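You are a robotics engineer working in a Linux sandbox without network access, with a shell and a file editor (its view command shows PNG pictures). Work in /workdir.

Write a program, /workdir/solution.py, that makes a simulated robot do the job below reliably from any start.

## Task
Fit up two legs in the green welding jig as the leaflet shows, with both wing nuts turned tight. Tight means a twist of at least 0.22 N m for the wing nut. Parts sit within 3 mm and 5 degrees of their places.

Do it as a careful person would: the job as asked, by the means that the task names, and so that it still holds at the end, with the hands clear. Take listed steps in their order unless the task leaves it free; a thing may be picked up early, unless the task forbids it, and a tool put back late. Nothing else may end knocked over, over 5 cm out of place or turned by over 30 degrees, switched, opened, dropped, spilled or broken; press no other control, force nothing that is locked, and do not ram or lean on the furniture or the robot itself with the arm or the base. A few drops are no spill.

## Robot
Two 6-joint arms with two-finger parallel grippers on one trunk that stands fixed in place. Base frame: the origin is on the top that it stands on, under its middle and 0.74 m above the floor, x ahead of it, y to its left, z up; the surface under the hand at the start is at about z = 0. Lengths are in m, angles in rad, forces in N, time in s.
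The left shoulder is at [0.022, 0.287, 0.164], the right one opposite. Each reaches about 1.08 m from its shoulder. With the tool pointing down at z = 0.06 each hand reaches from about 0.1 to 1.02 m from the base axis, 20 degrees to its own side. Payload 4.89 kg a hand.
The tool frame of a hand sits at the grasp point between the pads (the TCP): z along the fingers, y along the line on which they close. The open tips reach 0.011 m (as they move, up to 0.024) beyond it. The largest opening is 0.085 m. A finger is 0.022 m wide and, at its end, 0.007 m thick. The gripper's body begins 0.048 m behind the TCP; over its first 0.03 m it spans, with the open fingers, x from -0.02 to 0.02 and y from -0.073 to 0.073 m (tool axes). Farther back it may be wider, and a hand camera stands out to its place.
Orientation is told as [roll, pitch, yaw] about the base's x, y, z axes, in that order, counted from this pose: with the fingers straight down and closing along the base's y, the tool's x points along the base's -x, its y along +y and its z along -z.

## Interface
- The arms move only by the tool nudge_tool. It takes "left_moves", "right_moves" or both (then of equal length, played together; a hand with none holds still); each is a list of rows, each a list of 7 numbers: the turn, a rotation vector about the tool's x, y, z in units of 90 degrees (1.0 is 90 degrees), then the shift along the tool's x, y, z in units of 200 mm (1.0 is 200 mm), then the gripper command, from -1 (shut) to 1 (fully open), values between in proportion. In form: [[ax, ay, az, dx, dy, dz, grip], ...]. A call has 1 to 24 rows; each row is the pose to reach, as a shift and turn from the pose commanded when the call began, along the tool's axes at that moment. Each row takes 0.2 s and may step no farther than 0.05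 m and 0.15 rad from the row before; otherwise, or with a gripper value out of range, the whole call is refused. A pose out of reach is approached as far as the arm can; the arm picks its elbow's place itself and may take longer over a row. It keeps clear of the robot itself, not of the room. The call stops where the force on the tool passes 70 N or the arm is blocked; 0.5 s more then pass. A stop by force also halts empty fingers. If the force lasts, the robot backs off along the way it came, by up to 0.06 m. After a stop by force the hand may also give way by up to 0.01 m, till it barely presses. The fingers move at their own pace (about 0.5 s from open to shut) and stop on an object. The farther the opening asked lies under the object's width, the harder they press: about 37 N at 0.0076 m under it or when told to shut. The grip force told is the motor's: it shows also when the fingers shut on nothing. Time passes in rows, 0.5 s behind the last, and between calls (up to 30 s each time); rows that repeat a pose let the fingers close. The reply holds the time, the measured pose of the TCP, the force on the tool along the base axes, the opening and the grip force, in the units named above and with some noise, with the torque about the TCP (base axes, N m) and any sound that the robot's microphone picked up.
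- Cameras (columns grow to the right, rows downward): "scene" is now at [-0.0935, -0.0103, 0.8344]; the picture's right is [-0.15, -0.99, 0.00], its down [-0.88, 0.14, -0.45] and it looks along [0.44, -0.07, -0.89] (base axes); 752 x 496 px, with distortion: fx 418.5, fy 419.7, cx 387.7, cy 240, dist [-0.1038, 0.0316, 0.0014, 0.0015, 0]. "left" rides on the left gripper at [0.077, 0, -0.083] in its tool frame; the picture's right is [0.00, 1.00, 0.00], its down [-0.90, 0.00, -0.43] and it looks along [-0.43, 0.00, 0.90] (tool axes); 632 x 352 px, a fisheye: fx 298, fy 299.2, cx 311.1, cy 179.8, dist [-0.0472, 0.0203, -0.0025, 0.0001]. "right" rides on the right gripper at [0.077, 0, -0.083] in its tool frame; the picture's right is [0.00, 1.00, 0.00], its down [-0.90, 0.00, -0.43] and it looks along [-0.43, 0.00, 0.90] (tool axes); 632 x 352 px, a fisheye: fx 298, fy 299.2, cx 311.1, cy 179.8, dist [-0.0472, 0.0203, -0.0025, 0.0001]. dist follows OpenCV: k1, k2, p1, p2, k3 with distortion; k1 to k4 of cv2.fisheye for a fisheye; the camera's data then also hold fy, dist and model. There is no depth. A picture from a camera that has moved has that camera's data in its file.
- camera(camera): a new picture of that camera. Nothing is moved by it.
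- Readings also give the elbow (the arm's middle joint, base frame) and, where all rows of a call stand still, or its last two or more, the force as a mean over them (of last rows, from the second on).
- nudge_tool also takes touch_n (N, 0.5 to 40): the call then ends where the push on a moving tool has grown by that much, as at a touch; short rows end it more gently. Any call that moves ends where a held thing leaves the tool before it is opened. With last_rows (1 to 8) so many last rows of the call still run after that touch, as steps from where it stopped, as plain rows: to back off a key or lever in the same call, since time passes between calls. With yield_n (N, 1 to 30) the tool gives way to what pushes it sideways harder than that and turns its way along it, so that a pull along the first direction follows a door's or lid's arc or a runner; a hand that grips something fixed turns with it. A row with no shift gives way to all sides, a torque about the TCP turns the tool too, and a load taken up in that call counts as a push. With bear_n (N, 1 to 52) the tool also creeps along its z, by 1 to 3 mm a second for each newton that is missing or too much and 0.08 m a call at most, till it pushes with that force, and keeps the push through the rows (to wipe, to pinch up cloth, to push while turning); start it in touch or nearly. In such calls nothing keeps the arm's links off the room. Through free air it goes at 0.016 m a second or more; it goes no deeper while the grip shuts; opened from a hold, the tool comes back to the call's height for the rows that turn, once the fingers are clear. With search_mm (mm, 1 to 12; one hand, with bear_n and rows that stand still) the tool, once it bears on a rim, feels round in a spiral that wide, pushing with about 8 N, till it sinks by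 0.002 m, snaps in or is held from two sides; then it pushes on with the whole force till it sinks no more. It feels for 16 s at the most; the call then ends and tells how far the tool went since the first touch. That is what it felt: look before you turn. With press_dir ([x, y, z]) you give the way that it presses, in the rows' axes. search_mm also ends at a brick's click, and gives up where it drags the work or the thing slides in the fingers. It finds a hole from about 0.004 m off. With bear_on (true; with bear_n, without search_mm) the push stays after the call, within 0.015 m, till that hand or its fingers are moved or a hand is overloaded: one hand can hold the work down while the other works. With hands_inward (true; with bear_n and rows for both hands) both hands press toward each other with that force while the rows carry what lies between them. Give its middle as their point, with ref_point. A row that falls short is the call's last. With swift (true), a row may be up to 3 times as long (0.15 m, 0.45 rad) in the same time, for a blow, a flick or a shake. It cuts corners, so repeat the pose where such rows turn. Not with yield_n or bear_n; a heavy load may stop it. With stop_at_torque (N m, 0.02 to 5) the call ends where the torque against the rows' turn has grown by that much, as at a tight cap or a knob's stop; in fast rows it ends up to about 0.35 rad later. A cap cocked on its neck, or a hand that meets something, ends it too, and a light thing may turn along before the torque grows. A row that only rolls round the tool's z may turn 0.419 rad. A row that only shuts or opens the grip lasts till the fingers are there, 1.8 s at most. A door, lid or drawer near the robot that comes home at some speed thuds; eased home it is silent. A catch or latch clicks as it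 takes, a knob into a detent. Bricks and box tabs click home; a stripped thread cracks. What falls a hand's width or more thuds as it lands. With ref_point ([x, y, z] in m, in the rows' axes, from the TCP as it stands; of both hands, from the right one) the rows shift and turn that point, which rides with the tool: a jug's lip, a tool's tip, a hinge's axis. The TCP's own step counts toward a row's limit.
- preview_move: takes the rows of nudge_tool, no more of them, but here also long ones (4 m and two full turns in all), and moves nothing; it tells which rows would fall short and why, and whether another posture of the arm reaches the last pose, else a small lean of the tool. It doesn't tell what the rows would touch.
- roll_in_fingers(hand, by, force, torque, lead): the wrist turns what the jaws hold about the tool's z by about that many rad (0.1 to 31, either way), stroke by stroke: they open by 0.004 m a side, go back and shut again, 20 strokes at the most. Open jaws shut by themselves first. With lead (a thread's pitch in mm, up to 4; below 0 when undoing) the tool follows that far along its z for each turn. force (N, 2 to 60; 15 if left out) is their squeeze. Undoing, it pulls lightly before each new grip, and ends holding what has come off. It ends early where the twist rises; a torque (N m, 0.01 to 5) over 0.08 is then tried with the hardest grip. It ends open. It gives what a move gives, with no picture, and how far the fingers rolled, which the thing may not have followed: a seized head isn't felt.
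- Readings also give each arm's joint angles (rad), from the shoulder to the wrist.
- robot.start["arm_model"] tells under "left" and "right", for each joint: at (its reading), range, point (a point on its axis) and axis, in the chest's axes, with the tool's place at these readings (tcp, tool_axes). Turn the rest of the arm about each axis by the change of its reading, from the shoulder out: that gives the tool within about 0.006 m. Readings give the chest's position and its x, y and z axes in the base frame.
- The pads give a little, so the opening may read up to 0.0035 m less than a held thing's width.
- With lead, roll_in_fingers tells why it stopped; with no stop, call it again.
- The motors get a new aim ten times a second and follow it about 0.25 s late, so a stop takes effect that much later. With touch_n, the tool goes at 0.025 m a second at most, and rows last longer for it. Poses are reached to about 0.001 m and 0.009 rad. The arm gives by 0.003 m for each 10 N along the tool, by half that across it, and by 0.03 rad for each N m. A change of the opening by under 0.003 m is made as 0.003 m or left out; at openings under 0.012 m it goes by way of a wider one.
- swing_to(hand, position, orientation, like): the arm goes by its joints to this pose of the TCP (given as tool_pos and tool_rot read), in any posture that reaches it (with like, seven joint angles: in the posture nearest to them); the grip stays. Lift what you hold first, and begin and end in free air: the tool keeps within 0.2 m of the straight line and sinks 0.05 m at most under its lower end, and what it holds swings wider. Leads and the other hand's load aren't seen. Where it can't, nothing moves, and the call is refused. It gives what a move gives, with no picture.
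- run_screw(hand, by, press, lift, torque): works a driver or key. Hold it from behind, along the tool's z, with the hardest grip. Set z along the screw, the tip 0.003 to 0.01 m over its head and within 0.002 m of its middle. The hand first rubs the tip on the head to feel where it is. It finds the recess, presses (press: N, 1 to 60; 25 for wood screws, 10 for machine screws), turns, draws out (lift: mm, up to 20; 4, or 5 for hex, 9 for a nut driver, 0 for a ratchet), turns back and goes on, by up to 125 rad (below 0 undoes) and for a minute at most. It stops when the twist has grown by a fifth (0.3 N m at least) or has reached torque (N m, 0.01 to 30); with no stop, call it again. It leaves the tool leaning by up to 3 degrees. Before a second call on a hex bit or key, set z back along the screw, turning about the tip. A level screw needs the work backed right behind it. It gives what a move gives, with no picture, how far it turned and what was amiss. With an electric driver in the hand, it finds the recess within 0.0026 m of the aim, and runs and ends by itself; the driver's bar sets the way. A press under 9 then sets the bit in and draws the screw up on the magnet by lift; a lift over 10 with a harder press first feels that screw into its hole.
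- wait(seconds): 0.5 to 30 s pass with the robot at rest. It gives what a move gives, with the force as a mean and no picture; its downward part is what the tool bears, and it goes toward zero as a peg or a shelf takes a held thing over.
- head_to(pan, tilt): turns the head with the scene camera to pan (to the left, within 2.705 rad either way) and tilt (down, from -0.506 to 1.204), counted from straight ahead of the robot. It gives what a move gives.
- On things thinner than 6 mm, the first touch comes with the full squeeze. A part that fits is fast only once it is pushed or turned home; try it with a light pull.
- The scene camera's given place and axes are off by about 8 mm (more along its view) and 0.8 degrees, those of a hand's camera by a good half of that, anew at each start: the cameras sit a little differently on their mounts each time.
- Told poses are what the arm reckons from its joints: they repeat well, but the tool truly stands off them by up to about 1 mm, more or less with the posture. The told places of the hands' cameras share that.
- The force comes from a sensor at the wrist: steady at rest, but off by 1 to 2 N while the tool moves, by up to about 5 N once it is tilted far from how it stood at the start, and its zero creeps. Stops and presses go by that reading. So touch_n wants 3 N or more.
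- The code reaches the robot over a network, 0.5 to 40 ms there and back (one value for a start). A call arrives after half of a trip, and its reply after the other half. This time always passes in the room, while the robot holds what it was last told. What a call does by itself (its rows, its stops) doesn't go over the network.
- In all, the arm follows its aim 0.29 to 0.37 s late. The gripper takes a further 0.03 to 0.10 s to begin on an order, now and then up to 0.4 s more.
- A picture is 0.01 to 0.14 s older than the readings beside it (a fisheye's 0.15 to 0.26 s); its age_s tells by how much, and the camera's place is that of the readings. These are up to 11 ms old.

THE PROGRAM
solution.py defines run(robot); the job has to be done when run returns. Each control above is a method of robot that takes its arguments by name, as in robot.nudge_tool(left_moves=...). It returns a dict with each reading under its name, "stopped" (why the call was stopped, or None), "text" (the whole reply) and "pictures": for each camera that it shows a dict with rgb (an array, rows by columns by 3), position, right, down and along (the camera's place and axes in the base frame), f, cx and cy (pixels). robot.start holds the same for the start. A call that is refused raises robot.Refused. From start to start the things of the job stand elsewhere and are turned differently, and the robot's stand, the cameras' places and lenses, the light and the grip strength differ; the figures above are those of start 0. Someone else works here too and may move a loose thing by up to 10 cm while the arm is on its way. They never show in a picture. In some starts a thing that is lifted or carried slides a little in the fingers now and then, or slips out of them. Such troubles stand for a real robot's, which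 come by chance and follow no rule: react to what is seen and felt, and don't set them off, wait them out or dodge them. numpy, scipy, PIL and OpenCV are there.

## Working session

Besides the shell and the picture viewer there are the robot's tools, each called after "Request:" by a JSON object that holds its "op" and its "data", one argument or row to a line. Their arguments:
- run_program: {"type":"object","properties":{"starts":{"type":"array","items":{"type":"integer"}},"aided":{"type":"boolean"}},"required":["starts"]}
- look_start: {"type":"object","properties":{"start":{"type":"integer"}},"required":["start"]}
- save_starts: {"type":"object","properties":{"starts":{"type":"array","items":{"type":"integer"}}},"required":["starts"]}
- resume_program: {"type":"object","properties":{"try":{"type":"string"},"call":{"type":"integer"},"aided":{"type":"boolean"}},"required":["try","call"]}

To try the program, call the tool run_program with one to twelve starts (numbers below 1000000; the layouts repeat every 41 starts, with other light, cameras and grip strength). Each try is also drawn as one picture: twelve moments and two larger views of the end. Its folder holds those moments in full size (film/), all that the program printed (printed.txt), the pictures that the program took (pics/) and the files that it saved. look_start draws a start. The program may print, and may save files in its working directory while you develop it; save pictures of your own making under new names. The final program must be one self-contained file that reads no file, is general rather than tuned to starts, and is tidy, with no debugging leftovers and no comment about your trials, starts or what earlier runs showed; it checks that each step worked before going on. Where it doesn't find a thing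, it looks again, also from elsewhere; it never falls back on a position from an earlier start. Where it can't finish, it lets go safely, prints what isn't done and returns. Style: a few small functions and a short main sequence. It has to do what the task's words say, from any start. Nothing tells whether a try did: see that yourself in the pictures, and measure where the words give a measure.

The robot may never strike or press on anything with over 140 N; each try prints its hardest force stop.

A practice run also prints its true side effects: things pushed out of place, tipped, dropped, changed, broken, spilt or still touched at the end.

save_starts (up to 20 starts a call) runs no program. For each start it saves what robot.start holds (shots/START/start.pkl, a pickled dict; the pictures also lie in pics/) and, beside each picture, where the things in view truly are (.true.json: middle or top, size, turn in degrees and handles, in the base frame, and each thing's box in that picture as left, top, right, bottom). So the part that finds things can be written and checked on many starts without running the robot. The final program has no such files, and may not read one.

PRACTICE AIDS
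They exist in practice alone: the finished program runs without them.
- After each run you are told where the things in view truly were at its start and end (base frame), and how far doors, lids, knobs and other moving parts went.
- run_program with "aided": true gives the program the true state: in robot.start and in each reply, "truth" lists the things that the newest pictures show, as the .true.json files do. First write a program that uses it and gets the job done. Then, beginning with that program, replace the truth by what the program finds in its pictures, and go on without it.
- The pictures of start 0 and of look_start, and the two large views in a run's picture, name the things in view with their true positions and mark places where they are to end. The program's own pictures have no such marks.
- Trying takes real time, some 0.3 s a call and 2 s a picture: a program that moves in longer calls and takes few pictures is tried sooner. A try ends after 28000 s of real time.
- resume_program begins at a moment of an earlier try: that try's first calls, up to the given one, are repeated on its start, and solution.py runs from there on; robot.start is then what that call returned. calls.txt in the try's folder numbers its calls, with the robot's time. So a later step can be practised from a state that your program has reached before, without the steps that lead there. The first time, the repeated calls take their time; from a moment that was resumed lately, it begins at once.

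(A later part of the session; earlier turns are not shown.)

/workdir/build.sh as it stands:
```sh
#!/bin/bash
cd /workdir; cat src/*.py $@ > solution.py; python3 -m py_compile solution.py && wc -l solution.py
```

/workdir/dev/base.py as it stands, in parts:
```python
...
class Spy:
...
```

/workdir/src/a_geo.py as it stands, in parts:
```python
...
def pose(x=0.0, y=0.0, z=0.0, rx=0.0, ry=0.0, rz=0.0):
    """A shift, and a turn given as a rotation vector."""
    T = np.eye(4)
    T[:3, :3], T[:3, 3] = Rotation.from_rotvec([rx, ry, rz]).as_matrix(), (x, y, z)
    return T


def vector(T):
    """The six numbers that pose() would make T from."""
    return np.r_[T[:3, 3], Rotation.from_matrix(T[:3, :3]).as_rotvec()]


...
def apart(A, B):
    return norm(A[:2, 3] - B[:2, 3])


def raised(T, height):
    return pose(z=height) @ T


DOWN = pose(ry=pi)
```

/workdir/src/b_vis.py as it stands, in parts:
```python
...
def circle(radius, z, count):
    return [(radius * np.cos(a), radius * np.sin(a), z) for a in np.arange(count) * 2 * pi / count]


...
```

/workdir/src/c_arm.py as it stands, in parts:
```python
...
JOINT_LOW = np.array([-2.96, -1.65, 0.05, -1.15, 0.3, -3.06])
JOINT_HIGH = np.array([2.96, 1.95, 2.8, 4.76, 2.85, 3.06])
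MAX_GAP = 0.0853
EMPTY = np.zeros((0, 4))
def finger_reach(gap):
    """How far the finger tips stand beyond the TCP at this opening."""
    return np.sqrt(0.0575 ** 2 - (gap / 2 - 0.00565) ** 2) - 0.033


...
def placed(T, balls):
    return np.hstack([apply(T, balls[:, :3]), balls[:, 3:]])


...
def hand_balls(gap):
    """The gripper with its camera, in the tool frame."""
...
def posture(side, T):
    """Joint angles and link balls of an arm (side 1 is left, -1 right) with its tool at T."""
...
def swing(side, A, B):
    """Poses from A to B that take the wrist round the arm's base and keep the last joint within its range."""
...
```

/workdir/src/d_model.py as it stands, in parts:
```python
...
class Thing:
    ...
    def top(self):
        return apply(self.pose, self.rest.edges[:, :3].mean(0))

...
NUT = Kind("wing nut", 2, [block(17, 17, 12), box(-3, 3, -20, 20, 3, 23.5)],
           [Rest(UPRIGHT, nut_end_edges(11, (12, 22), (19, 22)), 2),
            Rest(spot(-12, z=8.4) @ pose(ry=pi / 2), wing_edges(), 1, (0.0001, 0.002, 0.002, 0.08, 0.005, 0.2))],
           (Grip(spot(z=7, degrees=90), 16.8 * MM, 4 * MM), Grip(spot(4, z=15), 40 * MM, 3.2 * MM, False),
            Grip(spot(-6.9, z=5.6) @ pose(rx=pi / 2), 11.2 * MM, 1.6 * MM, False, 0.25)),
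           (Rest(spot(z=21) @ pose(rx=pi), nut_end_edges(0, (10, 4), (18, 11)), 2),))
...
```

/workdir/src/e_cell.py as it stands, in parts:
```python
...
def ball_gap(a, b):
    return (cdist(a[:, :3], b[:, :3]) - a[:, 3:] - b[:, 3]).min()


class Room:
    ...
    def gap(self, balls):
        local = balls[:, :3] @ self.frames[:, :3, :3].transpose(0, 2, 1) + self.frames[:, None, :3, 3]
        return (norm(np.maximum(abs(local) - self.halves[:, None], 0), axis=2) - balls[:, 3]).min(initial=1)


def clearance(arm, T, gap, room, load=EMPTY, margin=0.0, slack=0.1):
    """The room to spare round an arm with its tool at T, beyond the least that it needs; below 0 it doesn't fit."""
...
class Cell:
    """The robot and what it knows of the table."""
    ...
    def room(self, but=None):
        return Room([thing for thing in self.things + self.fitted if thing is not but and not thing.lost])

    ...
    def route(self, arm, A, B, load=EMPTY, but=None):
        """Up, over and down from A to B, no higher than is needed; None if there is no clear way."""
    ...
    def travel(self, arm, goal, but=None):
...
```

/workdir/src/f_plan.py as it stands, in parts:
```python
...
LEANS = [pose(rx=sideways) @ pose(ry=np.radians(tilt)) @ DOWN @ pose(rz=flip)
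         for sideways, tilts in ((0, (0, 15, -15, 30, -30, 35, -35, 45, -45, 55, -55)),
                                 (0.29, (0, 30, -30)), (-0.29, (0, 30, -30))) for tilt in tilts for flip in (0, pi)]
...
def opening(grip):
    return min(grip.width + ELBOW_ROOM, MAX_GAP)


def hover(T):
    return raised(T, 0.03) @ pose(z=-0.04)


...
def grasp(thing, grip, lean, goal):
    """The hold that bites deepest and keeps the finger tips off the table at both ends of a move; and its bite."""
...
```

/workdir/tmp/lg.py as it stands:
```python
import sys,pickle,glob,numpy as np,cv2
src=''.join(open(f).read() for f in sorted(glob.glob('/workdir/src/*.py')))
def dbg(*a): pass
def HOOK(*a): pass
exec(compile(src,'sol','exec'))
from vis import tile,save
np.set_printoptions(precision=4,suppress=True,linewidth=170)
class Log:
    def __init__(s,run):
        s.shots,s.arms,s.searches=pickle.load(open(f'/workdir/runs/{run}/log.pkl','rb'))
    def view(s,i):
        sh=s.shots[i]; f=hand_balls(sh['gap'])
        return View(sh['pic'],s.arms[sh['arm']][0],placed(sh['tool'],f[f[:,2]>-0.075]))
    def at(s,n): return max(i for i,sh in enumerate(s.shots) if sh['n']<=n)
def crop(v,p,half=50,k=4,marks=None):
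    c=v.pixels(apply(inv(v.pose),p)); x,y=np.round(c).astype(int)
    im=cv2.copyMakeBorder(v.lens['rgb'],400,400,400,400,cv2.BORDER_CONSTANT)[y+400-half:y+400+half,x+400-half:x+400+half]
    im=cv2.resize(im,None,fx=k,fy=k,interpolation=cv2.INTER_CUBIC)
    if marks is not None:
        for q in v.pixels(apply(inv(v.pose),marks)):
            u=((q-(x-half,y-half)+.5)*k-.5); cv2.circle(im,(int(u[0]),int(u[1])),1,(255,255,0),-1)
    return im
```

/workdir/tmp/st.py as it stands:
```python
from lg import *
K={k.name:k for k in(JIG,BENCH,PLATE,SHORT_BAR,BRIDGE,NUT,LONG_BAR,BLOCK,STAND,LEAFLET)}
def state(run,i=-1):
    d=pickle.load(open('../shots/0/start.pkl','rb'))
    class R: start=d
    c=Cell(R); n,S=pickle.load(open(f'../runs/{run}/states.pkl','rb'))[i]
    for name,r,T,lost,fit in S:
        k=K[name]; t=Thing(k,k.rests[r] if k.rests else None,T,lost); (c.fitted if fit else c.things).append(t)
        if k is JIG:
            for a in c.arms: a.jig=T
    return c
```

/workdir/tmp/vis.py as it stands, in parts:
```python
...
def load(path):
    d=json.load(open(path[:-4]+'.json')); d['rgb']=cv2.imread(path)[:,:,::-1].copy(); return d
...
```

```bash
cd /workdir/tmp; python3 sum.py 35 | cut -c1-140; for s in 18 78 23; do echo == $s; grep -E '^(MOVE|TROUBLE|DRAG|SET)' ../runs/035_start$s/dev.txt | tail -$([ $s = 18 ] && echo 11 || echo 24) | cut -c1-130; done
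```

```text
== 035_start17
   off 1.4 1.0 1.0 0.7 0.1 1.2 0.8 1.5 1.1(13,0.41) 1.1(13,0.52) 1.0 1.0
== 035_start18
   #135 short bar it slipped from the fingers | short bar left 0 0.16 [0.1716 0.1012 0.    ] None [-0.  0. -
   #414 wing nut no way to take it was found | wing nut right 0 0.15 [ 0.38 -0.42  0.  ] None [-0.  0. -1.]
   #414 wing nut no way to take it was found | wing nut right 0 0.15 [ 0.38 -0.42  0.  ] None [-0.  0. -1.]
   #414 wing nut no way to take it was found | wing nut right 0 0.15 [ 0.38 -0.42  0.  ] None [-0.  0. -1.]
   #414 wing nut no way to take it was found | wing nut right 0 0.15 [ 0.38 -0.42  0.  ] None [-0.  0. -1.]
   #414 wing nut no way to take it was found | wing nut right 0 0.15 [ 0.38 -0.42  0.  ] None [-0.  0. -1.]
   #414 wing nut no way to take it was found | wing nut right 0 0.15 [ 0.38 -0.42  0.  ] None [-0.  0. -1.]
   #414 wing nut no way to take it was found | wing nut right 0 0.15 [ 0.38 -0.42  0.  ] None [-0.  0. -1.]
   off 0.7 0.6 0.7 0.7 0.8 0.2 1.9 1.6 2.3(13,0.45)
== 035_start23
   #174 short bar it slipped from the fingers | short bar left 0 0.19 [0.34 0.46 0.  ] None [-0.  0. -1.]
   #227 short bar it slipped from the fingers | short bar left 0 1.14 [ 0.1569  0.2855 -0.    ] [0.34 0.46 0
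   #275 short bar it slipped from the fingers | short bar left 0 0.24 [0.34 0.46 0.  ] None [ 0.  0. -1.]
   #304 short bar stopped in row 21 (left hand): the held thing left the tool; the commanded pose is | short bar left 0 0.47 [ 0.3304  0.454
   #458 wing nut stopped in row 5 (right hand): the held thing left the tool; the commanded pose is  | wing nut right 1 1.11 [ 0.34   -0.388
   #485 wing nut the fingers did not close on it | wing nut right 2 1.54 [ 0.3844 -0.4524  0.0084] [ 0.348  -0.
   #514 wing nut stopped in row 20 (right hand): the held thing left the tool; the commanded pose is | wing nut right 2 1.61 [ 0.4791 -0.456
   #576 wing nut it slipped from the fingers | wing nut right 0 0.14 [ 0.36 -0.48  0.  ] None [ 0. -0. -1.]
   #879 SOUND gap 0.0 20.1 heard: thud stopped in row 11 (right hand): the held thing left the tool; the commanded pose is now the measured 
   off 1.3 0.6 1.0 1.0 1.6 1.2 1.2 1.2 0.9(13,0.5) 0.9(13,0.41) 0.8 0.8
== 035_start67
   #112 short bar the fingers did not close on it | short bar left 0 0.11 [0.368  0.4634 0.    ] None [-0.  0. -
   off 0.9 1.6 0.5 0.2 0.7 0.6 0.4 1.3 1.2(13,0.6) 1.3(13,0.55) 1.1 1.2
== 035_start78
   #494 wing nut the fingers did not close on it | wing nut right 2 2.93 [ 0.1732 -0.3669  0.0084] [0.4885 0.24
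   #613 wing nut the right arm did not get through | wing nut left 1 1.18 [0.4885 0.2485 0.0084] [0.5  0.26 0.  ]
   #614 wing nut the right arm did not get through | wing nut left 1 1.19 [0.4885 0.2485 0.0084] [0.48 0.36 0.  ]
   #615 wing nut the right arm did not get through | wing nut left 1 1.2 [0.4885 0.2485 0.0084] [0.5  0.26 0.  ] 
   #616 wing nut the right arm did not get through | wing nut left 1 1.19 [0.4885 0.2485 0.0084] [0.48 0.36 0.  ]
   #617 wing nut the right arm did not get through | wing nut left 1 1.16 [0.4885 0.2485 0.0084] [0.38 0.4  0.  ]
   off 0.6 0.6 0.4 0.4 0.4 0.2 0.5 1.3 0.5(13,0.43)
== 035_start80
   #175 short bar the fingers did not close on it | short bar left 0 0.91 [ 0.1693  0.2649 -0.    ] [0.5  0.48 0
   #209 short bar it did not come to rest on the table | short bar left 2 2.4 [ 0.1628  0.3527 -0.    ] [0.5  0.48 0.
   #287 short bar it slipped from the fingers | short bar left 1 1.07 [0.1809 0.3789 0.    ] [0.5  0.48 0.  
   #441 wing nut it slipped from the fingers | wing nut right 1 1.21 [ 0.2029 -0.2     0.0084] [ 0.36 -0.44
   off 0.7 0.7 0.7 0.3 0.7 0.4 0.4 1.2 1.2(13,0.46) 1.2(13,0.55) 1.1 1.1
== 18
SET [ 0.1  0.   0.2 -0.1  3.4 -0.1]
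MOVE wing nut right 0 0.15 [ 0.38 -0.42  0.  ] None [-0.  0. -1.]
TROUBLE wing nut no way to take it was found
TROUBLE wing nut no way to take it was found
TROUBLE wing nut no way to take it was found
TROUBLE wing nut no way to take it was found
TROUBLE wing nut no way to take it was found
TROUBLE wing nut no way to take it was found
TROUBLE wing nut no way to take it was found
TROUBLE wing nut no way to take it was found
TROUBLE wing nut no way to take it was found
== 78
MOVE wing nut right 1 1.02 [ 0.42   -0.468   0.0084] [ 0.42 -0.48  0.  ] [ 0.    0.82 -0.57]
SET [ 0.   0.2  0.  -0.8 -0.3  2.2]
MOVE wing nut right 0 0.13 [ 0.42 -0.48  0.  ] None [ 0. -0. -1.]
MOVE long bar right 0 0.21 [ 0.2716 -0.3675  0.005 ] [ 0.42 -0.48  0.  ] [-0.13 -0.22 -0.97]
SET [ 0.2 -0.4 -0.1  2.1  0.  -0.4]
MOVE long bar right 0 0.34 [ 0.3021 -0.3159  0.005 ] [ 0.54 -0.46  0.  ] [ 0. -0. -1.]
SET [ 0.3 -0.1 -0.4  0.  -2.   0.4]
MOVE wing nut right 2 2.93 [ 0.1732 -0.3669  0.0084] [0.4885 0.2485 0.0084] [-0.48 -0.13 -0.87]
TROUBLE wing nut the fingers did not close on it
DRAG right [ 0.2258 -0.4345  0.01  ] [ 0.0424 -0.0424] [-0.4019 -0.1665 -0.9004]
DRAG right [ 0.2264 -0.4346  0.01  ] [ 0.0115 -0.0277] [-0.4019  0.1665 -0.9004]
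DRAG right [ 0.2265 -0.429   0.0099] [ 0.0277 -0.0115] [-0.4019 -0.1665 -0.9004]
MOVE wing nut right 2 3.65 [ 0.2389 -0.4346  0.0084] [0.4885 0.2485 0.0084] [-0.28 -0.65 -0.71]
SET [ 0.4  0.2  0.  -0.5 -0.7 -5.2]
MOVE wing nut left 1 1.18 [0.4885 0.2485 0.0084] [0.5  0.26 0.  ] [ 0.58  0.58 -0.57]
TROUBLE wing nut the right arm did not get through
MOVE wing nut left 1 1.19 [0.4885 0.2485 0.0084] [0.48 0.36 0.  ] [ 0.58  0.58 -0.57]
TROUBLE wing nut the right arm did not get through
MOVE wing nut left 1 1.2 [0.4885 0.2485 0.0084] [0.5  0.26 0.  ] [ 0.58  0.58 -0.57]
TROUBLE wing nut the right arm did not get through
MOVE wing nut left 1 1.19 [0.4885 0.2485 0.0084] [0.48 0.36 0.  ] [ 0.58  0.58 -0.57]
TROUBLE wing nut the right arm did not get through
MOVE wing nut left 1 1.16 [0.4885 0.2485 0.0084] [0.38 0.4  0.  ] [ 0.58  0.58 -0.57]
TROUBLE wing nut the right arm did not get through
== 23
MOVE wing nut right 0 0.14 [ 0.36 -0.48  0.  ] None [ 0. -0. -1.]
TROUBLE wing nut it slipped from the fingers
MOVE wing nut right 1 1.26 [ 0.3673 -0.4422  0.0087] [ 0.36   -0.492   0.0084] [ 0.  0. -1.]
SET [ 0.5 -0.1  0.3 -2.6 -4.3 -3.7]
MOVE wing nut right 1 1.03 [ 0.36   -0.492   0.0084] [ 0.36 -0.48  0.  ] [-0.   -0.82 -0.57]
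SET [-1.4  0.2 -1.6  3.3 -2.3  4.6]
MOVE wing nut right 0 0.14 [ 0.36 -0.48  0.  ] None [ 0. -0. -1.]
MOVE wing nut right 2 1.57 [ 0.2433 -0.3374  0.0084] [ 0.36   -0.492   0.0084] [-0.23 -0.13 -0.97]
SET [ 0.3  0.2 -0.2  1.7  1.1 -2.6]
MOVE wing nut right 1 0.97 [ 0.36   -0.492   0.0084] [ 0.36 -0.48  0.  ] [-0.   -0.82 -0.57]
TROUBLE wing nut it slipped from the fingers
MOVE wing nut right 1 0.96 [ 0.3615 -0.4734  0.0084] [ 0.36 -0.48  0.  ] [ 0.11  0.81 -0.57]
SET [-0.7 -0.1 -1.3 -2.6  2.3  6.7]
MOVE wing nut right 0 0.09 [ 0.36 -0.48  0.  ] None [-0. -0. -1.]
MOVE long bar right 1 0.25 [ 0.4689 -0.3593  0.005 ] None [-0. -0. -1.]
TROUBLE long bar stopped in row 11 (right hand): the held thing left the tool; the commanded pose is now the measured one
MOVE long bar right 0 0.15 [ 0.4567 -0.3009  0.005 ] None [-0.  0. -1.]
MOVE long bar right 2 1.91 [ 0.4995 -0.2753  0.008 ] [ 0.36  -0.54   0.008] [-0.28  0.42 -0.87]
SET [ 0.5  0.1  0.1 -2.1 -0.   0.2]
MOVE long bar right 0 0.86 [ 0.36  -0.54   0.008] [ 0.36 -0.48  0.  ] [-0.   -0.71 -0.71]
TROUBLE long bar it slipped from the fingers
MOVE long bar right 0 0.87 [ 0.3604 -0.5387  0.008 ] [ 0.36 -0.48  0.  ] [ 0.   -0.71 -0.71]
SET [ 0.5  0.6  0.1 -0.4  1.7 -5.4]
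MOVE long bar right 0 0.09 [ 0.36 -0.48  0.  ] None [-0.  0. -1.]
```

```bash
cd /workdir/tmp; cat > t7.py <<'E'
from st import *
def parts(arm,T,gap,room):
    joints,links=posture(arm.side,T); hand=hand_balls(round(gap,3))
    hand=placed(T,hand+np.outer(np.clip(-hand[:,2]*0.06,0.0015,0.006),(0,0,0,1)))
    moving=np.vstack([hand,links[7:]+(0,0,0,0.012)]); bulky=moving[moving[:,3]>.015]
    padded=np.maximum(np.vstack([hand,links[-2:]]),(-np.inf,-np.inf,-np.inf,.015))
    D=cdist(padded[:,:3],links[:15,:3])-padded[:,3:]-links[:15,3]
    jm=np.minimum(joints-JOINT_LOW,JOINT_HIGH-joints)
    return f"j{jm.argmin()+1}:{jm.min():.2f} room {room.gap(moving)*1000:.0f} floor {(bulky[:,2]-bulky[:,3]).min()*1000:.0f} self {D.min()*1000:.0f}{tuple(map(int,np.unravel_index(D.argmin(),D.shape)))} fix {ball_gap(moving,arm.fixtures)*1000:.0f}"
if __name__=='__main__':
  c=state(sys.argv[1]); t=[t for t in c.things if t.kind is NUT][0]; a=c.arms[1]; room=c.room(t)
  print(t.top,t.pose[:3,2],apart(t.pose,pose(.06,-.42)))
  for gi in(1,2):
    g=NUT.grips[gi]
    for l in LEANS[:22]:
        h,b=grasp(t,g,l,t.pose); T=t.pose@h
        if T[:2,2]@(t.top[:2]-(.06,-.42))<0: print(gi,T[:3,2].round(2),round(b*1000,1),parts(a,T,opening(g),room))
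  x,y,_=(t.pose@t.kind.boxes[0][0])[:3,3]; R=[]
  for tilt,turn in itertools.product((0.26,.45,.6,.75,.85,1,-.26,-.45,-.6,-.75,-.85,-1),np.arange(16)*pi/8):
    T=pose(x,y,t.top[2],rz=turn)@pose(ry=tilt)@DOWN@pose(0.01*np.sign(tilt),0,-finger_reach(0))
    R.append((clearance(a,T,0,room),tilt,turn,T))
  for cl,tilt,turn,T in sorted(R,key=lambda r:-r[0])[:8]: print(tilt,T[:3,2].round(2),parts(a,T,0,room),'|',parts(a,hover(T),0,room),bool(c.route(a,a.park,hover(T))))
E
python3 t7.py 035_start18
```

```text
[ 0.1523 -0.3471  0.01  ] [ 0.921  -0.3897  0.0003] 0.11159427680770966
1 [-0.24  0.1  -0.97] 3.0 j3:-0.06 room 116 floor 45 self -77(41, 5) fix 12
1 [-0.24  0.1  -0.97] 3.0 j3:-0.06 room 116 floor 45 self -80(39, 5) fix 12
1 [-0.46  0.19 -0.87] 2.6 j3:-0.00 room 112 floor 41 self -88(42, 5) fix 65
1 [-0.46  0.19 -0.87] 2.6 j3:-0.00 room 112 floor 38 self -51(39, 5) fix 65
1 [-0.53  0.22 -0.82] 2.5 j3:0.03 room 110 floor 39 self -76(42, 5) fix 111
1 [-0.53  0.22 -0.82] 2.5 j3:0.03 room 110 floor 28 self -38(39, 5) fix 111
1 [-0.65  0.28 -0.71] 2.8 j3:0.10 room 108 floor 33 self -49(42, 5) fix 200
1 [-0.65  0.28 -0.71] 2.8 j6:0.01 room 108 floor 5 self -19(0, 0) fix 200
1 [-0.75  0.32 -0.57] 3.0 j3:0.17 room 105 floor 14 self -22(42, 5) fix 199
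1 [-0.75  0.32 -0.57] 3.0 j6:-0.01 room 105 floor -19 self -18(0, 0) fix 199
2 [-0. -0. -1.] 1.6 j2:-0.23 room -47 floor -37 self -118(36, 5) fix -25
2 [-0. -0. -1.] 1.6 j2:-0.23 room -47 floor -37 self -118(36, 5) fix -25
2 [-0.1  -0.24 -0.97] 1.6 j3:-0.06 room 97 floor 54 self -27(39, 4) fix 170
2 [-0.1  -0.24 -0.97] 1.6 j3:-0.06 room 127 floor 54 self -48(42, 2) fix 170
2 [-0.19 -0.46 -0.87] 1.6 j3:0.04 room 64 floor 48 self -4(17, 0) fix 180
2 [-0.19 -0.46 -0.87] 1.6 j3:0.04 room 96 floor 48 self -18(42, 2) fix 180
2 [-0.22 -0.53 -0.82] 1.6 j3:0.09 room 54 floor 36 self -3(17, 0) fix 182
2 [-0.22 -0.53 -0.82] 1.6 j3:0.09 room 86 floor 45 self -6(42, 2) fix 184
2 [-0.28 -0.65 -0.71] 1.6 j3:0.17 room 38 floor 12 self -2(17, 0) fix 160
2 [-0.28 -0.65 -0.71] 1.6 j3:0.17 room 67 floor 38 self -2(2, 0) fix 160
2 [-0.32 -0.75 -0.57] 1.6 j3:0.26 room 30 floor -13 self -1(17, 0) fix 137
2 [-0.32 -0.75 -0.57] 1.6 j3:0.26 room 51 floor 19 self -1(2, 0) fix 137
1 [ 0.32 -0.78 -0.54] j3:0.11 room 86 floor 18 self 2(2, 0) fix 51 | j3:0.26 room 85 floor 70 self 16(2, 1) fix 36 True
1 [-0.6  -0.6  -0.54] j3:0.30 room 41 floor 18 self 0(2, 0) fix 178 | j3:0.44 room 63 floor 70 self 35(2, 1) fix 181 True
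1 [-0.   -0.84 -0.54] j3:0.21 room 85 floor 18 self 0(2, 0) fix 68 | j3:0.35 room 88 floor 70 self 25(2, 1) fix 80 True
1 [-0.84  0.   -0.54] j3:0.26 room 60 floor 18 self -0(19, 0) fix 175 | j3:0.40 room 70 floor 70 self 27(19, 1) fix 175 True
1 [-0.78 -0.32 -0.54] j3:0.29 room 38 floor 18 self -0(19, 0) fix 170 | j3:0.43 room 47 floor 70 self 33(19, 1) fix 170 True
1 [-0.32 -0.78 -0.54] j3:0.27 room 52 floor 18 self -0(2, 0) fix 134 | j3:0.41 room 74 floor 70 self 31(2, 1) fix 151 True
0.85 [-0.   -0.75 -0.66] j3:0.13 room 91 floor 36 self -1(2, 0) fix 101 | j3:0.29 room 89 floor 92 self 20(2, 1) fix 116 True
-0.85 [-0.   -0.75 -0.66] j3:0.13 room 87 floor 6 self -1(17, 0) fix 101 | j3:0.29 room 89 floor 62 self 20(17, 1) fix 116 True
```

```bash
cd /workdir/tmp; awk '/^#60[3-9] /,0' ../runs/035_start78/dev.txt | grep -v -E 'camera|wait|FOUND' | cut -c1-330 | head -16; grep -B6 -m1 'did not close' ../runs/035_start78/dev.txt | cut -c1-250
```

```text
#603 t1315.7 nudge r 8 {'touch_n': 6} [0.2407, -0.4165, 0.0308] [-0.001, 0.786, 1.187] F [1.1, -0.4, 0.2] T [0.13, 0.19, -0.11] gap 0.0227 0.1
#604 t1316.9 nudge r 2  [0.241, -0.4167, 0.0316] [-0.003, 0.787, 1.185] F [0.6, -0.6, 3.5] T [0.01, 0.22, -0.11] gap 0.0123 31.1
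#605 t1318.8 nudge r 6  [0.2505, -0.3891, 0.09] [-0.002, 0.785, 1.187] F [1.0, -0.7, -0.7] T [0.09, 0.18, -0.11] gap 0.0123 30.7
#606 t1324.2 nudge r 24  [0.4619, 0.2678, 0.1586] [-0.007, 0.565, 2.348] F [-0.7, -0.2, -0.6] T [0.01, -0.08, 0.07] gap 0.0123 30.5
#607 t1325.3 nudge r 2  [0.462, 0.2674, 0.0982] [-0.007, 0.565, 2.348] F [-0.4, 0.1, -0.6] T [-0.03, -0.03, 0.05] gap 0.0123 31.1
#608 t1326.3 nudge r 2  [0.4765, 0.2524, 0.0649] [-0.014, 0.571, 2.351] F [-0.9, 0.0, -0.4] T [-0.01, -0.09, 0.08] gap 0.0123 30.8
#609 t1328.0 nudge r 5 {'touch_n': 6} [0.4763, 0.253, 0.0445] [-0.007, 0.567, 2.354] F [-0.8, 0.0, -0.4] T [0.01, -0.08, 0.07] gap 0.0123 30.6
#610 t1330.4 nudge r 17 {'touch_n': 3} [0.4763, 0.2523, 0.035] [-0.005, 0.565, 2.356] F [-1.0, 0.4, 0.4] T [0.01, -0.1, 0.09] gap 0.0123 31.1 stopped in row 9 (right hand): the force on the tool changed by as much as was asked; the commanded pose now lies on the row's line, as far along as the tool got
SET [ 0.4  0.2  0.  -0.5 -0.7 -5.2]
#611 t1331.6 nudge r 2  [0.4763, 0.2523, 0.035] [-0.005, 0.565, 2.356] F [-1.0, 0.2, 0.1] T [-0.01, -0.11, 0.1] gap 0.0244 0.1
#612 t1333.9 nudge r 8  [0.4604, 0.2677, 0.0989] [-0.005, 0.565, 2.356] F [-1.8, 0.3, -0.7] T [-0.09, -0.22, 0.11] gap 0.0244 0.2
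MOVE wing nut left 1 1.18 [0.4885 0.2485 0.0084] [0.5  0.26 0.  ] [ 0.58  0.58 -0.57]
#613 t1338.5 nudge r 6 {'touch_n': 15} [0.4606, 0.2672, 0.1487] [-0.005, 0.565, 2.356] F [-0.9, -0.1, -0.7] T [-0.02, -0.1, 0.06] gap 0.0244 0.0
TROUBLE wing nut the right arm did not get through
MOVE wing nut left 1 1.19 [0.4885 0.2485 0.0084] [0.48 0.36 0.  ] [ 0.58  0.58 -0.57]
#614 t1343.0 nudge r 6 {'touch_n': 15} [0.4604, 0.2673, 0.1988] [-0.005, 0.565, 2.356] F [-1.0, 0.0, -0.3] T [-0.01, -0.12, 0.06] gap 0.0244 0.0
#490 t1048.7 wait r 0 {'seconds': 0.5} [0.2021, -0.3533, 0.1003] [0.003, -0.527, -2.878] F [1.8, 0.2, -0.8] T [-0.01, 0.34, 0.0] gap 0.0235 0.1
#491 camera {'camera': 'right'}
MEASURE wing nut 0.89 0.88 [-0.  -0.   0.4 11.7  0.1  2.6]
#492 t1049.8 nudge r 2  [0.1827, -0.3581, 0.065] [0.002, -0.527, -2.887] F [1.9, -0.1, -1.0] T [0.01, 0.35, 0.01] gap 0.0235 0.0
#493 t1052.0 nudge r 8 {'touch_n': 6} [0.1828, -0.3583, 0.0357] [-0.007, -0.526, -2.892] F [1.8, -0.2, -0.4] T [0.05, 0.3, -0.01] gap 0.0235 0.1
#494 t1053.3 nudge r 2  [0.1828, -0.3583, 0.0356] [-0.007, -0.526, -2.89] F [1.8, -0.2, -0.5] T [0.06, 0.32, -0.01] gap 0.0 24.9
TROUBLE wing nut the fingers did not close on it
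```

```bash
cd /workdir/tmp; cat > t8.py <<'E'
from t7 import *
c=state('035_start78'); a=c.arms[1]; a.opening=.0244; room=c.room()
T=pose(0.4604,0.2677,0.0989); T[:3,:3]=Rotation.from_euler('xyz',[-0.005,0.565,2.356]).as_matrix()@DOWN[:3,:3]
for h in(0,.06,.12,.2,.3): print(h,parts(a,raised(T,h),.0244,room))
print('park',parts(a,a.park,.0244,room))
for H in(.37,.4,.43):
  up=raised(T,H-T[2,3]); dn=raised(a.park,H-.37); S=swing(-1,up,dn); cl=[clearance(a,s,.0244,room,EMPTY,.018,0) for s in S]; k=np.argmin(cl)
  print(H,len(S),k,S[k][:3,3],parts(a,S[k],.0244,room))
print(c.route(a,T,a.park) is not None)
E
python3 t8.py
```

```text
0 j5:0.73 room 59 floor 94 self 284(43, 14) fix 59
0.06 j3:0.71 room 118 floor 94 self 284(43, 14) fix 30
0.12 j3:0.58 room 128 floor 94 self 284(43, 14) fix 0
0.2 j3:0.23 room 128 floor 94 self 284(43, 14) fix 18
0.3 j3:-0.05 room 128 floor 94 self 325(43, 14) fix -40
park j3:1.00 room 112 floor 94 self 251(42, 3) fix 142
0.37 21 0 [0.49   0.2245 0.37  ] j3:-0.05 room 131 floor 94 self 291(43, 14) fix 20
0.4 21 0 [0.49   0.2245 0.4   ] j3:-0.05 room 131 floor 94 self 307(43, 14) fix 16
0.43 21 0 [0.49   0.2245 0.43  ] j3:-0.05 room 131 floor 94 self 318(16, 14) fix 18
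False
```

```bash
cd /workdir; cat > dev/e7.py <<'E'
def HOOK(*a): pass
def run(robot):
    robot=Spy(robot); cell=Cell(robot); rng=np.random.default_rng(1); out=[]
    for a in cell.arms: cell.travel(a,a.park)
    for a in cell.arms:
        s=a.side; n=0
        cell.travel(a,pose(.42,.25*s,.3,rz=-.5*s)@DOWN)
        while n<120:
            c=np.array([.06,.42*s]); az=rng.uniform(-1.4,.6)*s
            tilt=rng.choice([.52,.61,.78,.96]); sg=rng.choice([1,-1]); yaw=az+rng.uniform(-1.1,1.1)+(sg<0)*pi; z=rng.choice([.008,.015])
            gap=rng.choice([0,.023,.028,.052])
            P=[pose(*(c+r*np.array([np.cos(az),np.sin(az)])),z,rz=yaw)@pose(ry=tilt*sg)@DOWN@pose(z=-finger_reach(gap)) for r in np.linspace(.15,.085,17)]
            if clearance(a,P[0],gap,cell.room(),slack=0)<0: continue
            w=swing(s,a.aim,raised(P[0],.2)); w=[w[k] for k in np.linspace(0,len(w)-1,7).astype(int)]
            rows=w+P; steps=[vector(inv(a.aim)@T) for T in rows]
            if max(norm(v[3:]) for v in steps)>3.0: continue
            try: t=robot.r.preview_move(**{a.name+'_moves':[[*(v[3:]/(pi/2)),*(v[:3]/.2),2*gap/MAX_GAP-1] for v in steps]})['text']
            except robot.Refused as e: t='REF '+str(e)
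            out.append((s,'base',gap,rows,t)); n+=1
    pickle.dump(out,open('prev.pkl','wb'))
E
./build.sh dev/base.py dev/e7.py
```

```text
1256 solution.py
```

Request:
{"op": "resume_program", "data": {
  "try": "035_start18",
  "call": 0,
  "aided": true
}}

```text
refused: call: 1 to 414 in that try
```

Request:
{"op": "resume_program", "data": {
  "try": "035_start18",
  "call": 1,
  "aided": true
}}

```text
start 18: the program ran to its end; ended at 18 s after 245 calls; force stops 0; side effects: none; picture: runs/036_start18/film.png
truly, at the start (base frame, m): fixing plate middle [0.472, 0.257, 0.02], turned -108.0 degrees; short bar middle [0.225, 0.306, 0.008], turned -103.0 degrees; short bar middle [0.154, 0.245, 0.008], turned -63.0 degrees; long bar middle [0.476, -0.197, 0.065], turned -112.0 degrees; clamp bridge middle [0.442, -0.374, 0.01], turned -126.0 degrees; fixing plate middle [0.444, 0.172, 0.02], turned -108.0 degrees; short bar middle [0.261, 0.206, 0.008], turned -102.0 degrees; short bar middle [0.173, 0.101, 0.008], turned -82.0 degrees; long bar middle [0.453, -0.252, 0.065], turned -112.0 degrees; clamp bridge middle [0.17, 0.025, 0.01], turned 38.0 degrees; wing nut middle [0.268, -0.363, 0.009], turned 52.0 degrees; wing nut middle [0.153, -0.346, 0.009], turned 67.0 degrees; leaflet middle [0.663, -0.043, 0.133], turned -90.0 degrees; post block middle [0.465, -0.224, 0.014], turned -112.0 degrees; plate stand middle [0.458, 0.214, 0.012], turned -108.0 degrees
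truly, at the end (base frame, m): fixing plate middle [0.472, 0.257, 0.02], turned -108.0 degrees; short bar middle [0.225, 0.306, 0.008], turned -103.0 degrees; short bar middle [0.154, 0.245, 0.008], turned -63.0 degrees; long bar middle [0.476, -0.197, 0.065], turned -112.0 degrees; clamp bridge middle [0.442, -0.374, 0.01], turned -126.0 degrees; fixing plate middle [0.444, 0.172, 0.02], turned -108.0 degrees; short bar middle [0.261, 0.206, 0.008], turned -102.0 degrees; short bar middle [0.173, 0.101, 0.008], turned -82.0 degrees; long bar middle [0.453, -0.252, 0.065], turned -112.0 degrees; clamp bridge middle [0.17, 0.025, 0.01], turned 38.0 degrees; wing nut middle [0.268, -0.363, 0.009], turned 52.0 degrees; wing nut middle [0.153, -0.346, 0.009], turned 67.0 degrees; post block middle [0.465, -0.224, 0.014], turned -112.0 degrees; leaflet middle [0.663, -0.043, 0.133], turned -90.0 degrees; plate stand middle [0.458, 0.214, 0.012], turned -108.0 degrees
```

```bash
cd /workdir/tmp; cat > pv4.py <<'E'
from lg import *
import re,collections
P=pickle.load(open(sorted(glob.glob('../runs/*/prev.pkl'))[-1],'rb'))
def gaps(s,T,gap):
    j,links=posture(s,T); hand=hand_balls(round(gap,3))
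    hand=placed(T,hand+np.outer(np.clip(-hand[:,2]*0.06,0.0015,0.006),(0,0,0,1)))
    padded=np.maximum(np.vstack([hand,links[-2:]]),(-np.inf,-np.inf,-np.inf,0.015))
    return cdist(padded[:,:3],links[:15,:3])-padded[:,3:]-links[:15,3],j
res=collections.defaultdict(list); oth=collections.defaultdict(list)
for s,mode,gap,R,t in P:
    m=re.search(r'\(row (\d+): ([^;]*)',t)
    if not m: continue
    k=int(m.group(1))-1
    if k<8: continue
    D,J=gaps(s,R[k],gap); i,j=np.unravel_index(D.argmin(),D.shape)
    if 'would meet' in m.group(2): res[('tip%d'%(i%17//3) if i<34 else int(i),int(j))].append(D.min()*1000)
    else: oth[m.group(2)[:30]].append(round(np.minimum(J-JOINT_LOW,JOINT_HIGH-J).min(),2))
for key,v in sorted(res.items(),key=str): print(key,len(v),np.percentile(v,[0,25,50,75,100]).round())
for k,v in oth.items(): print(k,len(v),np.percentile(v,[0,50,100]))
E
python3 pv4.py
```

```text
('tip0', 0) 118 [-35. -17. -10.  -2.  26.]
(39, 4) 2 [-20. -19. -18. -16. -15.]
(39, 5) 2 [-17. -16. -16. -16. -15.]
(42, 2) 36 [-28. -26. -21.  -7.  21.]
(42, 4) 25 [-43. -35. -33. -28. -14.]
(42, 5) 7 [-21. -19. -17.  -2.  10.]
(43, 6) 7 [12. 13. 14. 15. 19.]
```

```bash
cd /workdir/tmp; cat > pv5.py <<'E'
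from lg import *
import re
P=pickle.load(open(sorted(glob.glob('../runs/*/prev.pkl'))[-1],'rb'))
im=np.full((520,520,3),255,np.uint8); o=[]
def px(p): return (int(260-p[1]*1800),int(330-p[0]*1800))
cv2.circle(im,px((0,0)),int(.107*1800),(200,200,200),1)
for s,mode,gap,R,t in P:
    m=re.search(r'\(row (\d+): ([^;]*)',t)
    if not m or 'would meet' not in m.group(2): continue
    k=int(m.group(1))-1
    if k<8: continue
    j,links=posture(s,R[k]); H=placed(R[k],hand_balls(round(gap,3)))
    D=cdist(H[:,:3],links[:15,:3])-np.maximum(H[:,3:]+.004,.015)-links[:15,3]; i,j=np.unravel_index(D.argmin(),D.shape)
    if i<34:
        p=(H[i,:2]-(.06,.42*s))*(1,s); col={0:(0,0,0),.023:(255,0,0),.028:(255,120,0),.052:(0,0,255)}[gap]
        cv2.circle(im,px(p),3,col,-1 if s>0 else 1); o.append((np.degrees(np.arctan2(p[1],p[0])),norm(p)*1000,gap,np.degrees(np.arccos(-R[k][2,2])),H[i,2],D[39:43].min()*1000))
cv2.imwrite('a.png',im[:,:,::-1]); o=np.array(o)
for g in(0,.023,.028,.052): print(g,np.percentile(o[o[:,2]==g,1],[0,25,50,75,100]).round())
for t in(30,35,45,55): print(t,np.percentile(o[abs(o[:,3]-t)<2,1],[0,25,50,75,100]).round())
print(o[o[:,1]>108].round(2))
E
python3 pv5.py
```

```text
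0 [ 81.  93. 102. 110. 143.]
0.023 [ 80.  91.  98. 103. 119.]
0.028 [ 83.  90.  97. 106. 117.]
0.052 [ 71.  87.  92.  99. 119.]
30 [ 88.  97. 106. 119. 143.]
35 [ 81.  92. 102. 109. 136.]
45 [ 80.  91.  97. 105. 133.]
55 [ 71.  87.  92.  98. 110.]
[[-28.89 117.04   0.    44.69   0.02  20.42]
 [-51.41 111.24   0.03  44.69   0.02  49.58]
 [-38.3  109.91   0.    55.     0.02  33.93]
 [-34.58 143.18   0.    29.79   0.09  37.72]
 [-48.81 136.14   0.    34.95   0.09  37.35]
 [-46.79 133.35   0.    44.69   0.02  53.44]
 [-29.83 111.79   0.02  29.79   0.01  24.39]
 [-48.3  132.18   0.    29.79   0.01  34.06]
 [-78.31 118.6    0.05  29.79   0.02  38.66]
 [-29.69 111.16   0.03  34.95   0.02   6.94]
 [-37.36 123.83   0.    29.79   0.02  27.81]
 [-60.26 116.53   0.03  34.95   0.02  14.3 ]
 [-25.7  113.12   0.    44.69   0.02  19.81]
 [-56.66 110.47   0.05  34.95   0.02  17.46]
 [-11.03 116.36   0.03  34.95   0.02  33.23]
 [-17.89 118.69   0.02  34.95   0.02  14.4 ]
 [-18.75 119.77   0.    29.79   0.02  23.76]
 [-23.59 119.8    0.    29.79   0.01  24.2 ]
 [-40.51 109.08   0.    44.69   0.02  43.49]
 [-75.26 112.78   0.03  34.95   0.02  31.5 ]]
```

```bash
cd /workdir/tmp; cat > pv6.py <<'E'
from lg import *
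import re,collections
P=pickle.load(open(sorted(glob.glob('../runs/*/prev.pkl'))[-1],'rb'))
def G(s,T,gap):
    j,links=posture(s,T); hand=hand_balls(round(gap,3))
    hand=placed(T,hand+np.outer(np.clip(-hand[:,2]*0.06,0.0015,0.006),(0,0,0,1)))
    padded=np.maximum(np.vstack([hand,links[-2:]]),(-np.inf,-np.inf,-np.inf,0.015))
    D=(cdist(padded[:,:3],links[:15,:3])-padded[:,3:]-links[:15,3])*1000
    return [D[:34].min(),D[34:39].min(),D[39].min(),D[42].min(),D[43:].min(),(JOINT_HIGH[2]-j[2])*100]
F=[];O=[]
for s,mode,gap,R,t in P:
    m=re.search(r'\(row (\d+): ([^;]*)',t)
    k=int(m.group(1))-1 if m else 24
    if k<8: continue
    O.append(G(s,R[k-1],gap))
    if m and 'would meet' in m.group(2): F.append(G(s,R[k],gap))
F=np.array(F);O=np.array(O)
print('fingers body rear cam wrist j3'); print('ok percentiles',*np.percentile(O,[0,3,10],axis=0).round(),sep='\n')
f=F[F[:,5]>7]; print(len(f)); f=f[(f[:,2]>-12)&(f[:,3]>-14)]; print(f[np.argsort(-f[:,0])].round().astype(int)[:32].T)
E
python3 pv6.py
```

```text
fingers body rear cam wrist j3
ok percentiles
[-31.   5. -16. -40.  15.   1.]
[-26.  13.  -9. -31.  16.   2.]
[-20.  22.  16. -24.  19.   2.]
101
[[ 26  15  10   7   6   6   4   4   3   2   1   0  -1  -1  -1  -1  -1  -2  -2  -3  -3  -4  -4  -4  -5  -5  -5  -5  -6  -7  -8  -8]
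 [ 46  57  42  48  48  48  47  39  48  44  38  42  40  45  47  36  43  43  36  34  48  52  35  43  52  46  41  44  44  45  34  51]
 [ 52 107  94  96 100  96  48  91  96  42  89  94  92  94  94  87  43  95  35  20  99 101  24  95 101  93  93  41  95  97  85 101]
 [119  10  19  -1  18  -4 123   5  32 121   1  19  18  34   1  16 118  11 112 113  15  39 114  14  31  27  13 120   8  12  17  32]
 [ 53 111  55  98  71  96  64  38  86  68  39  59  55  79  98  43  59  68  57  40  73  89  40  66 100  87  58  67  71  72  41  98]
 [ 11  26  11  22  16  22  14   7  20  15   7  13  11  18  22   8  13  15  12   8  16  20   8  14  23  20  12  15  16  16   8  23]]
```

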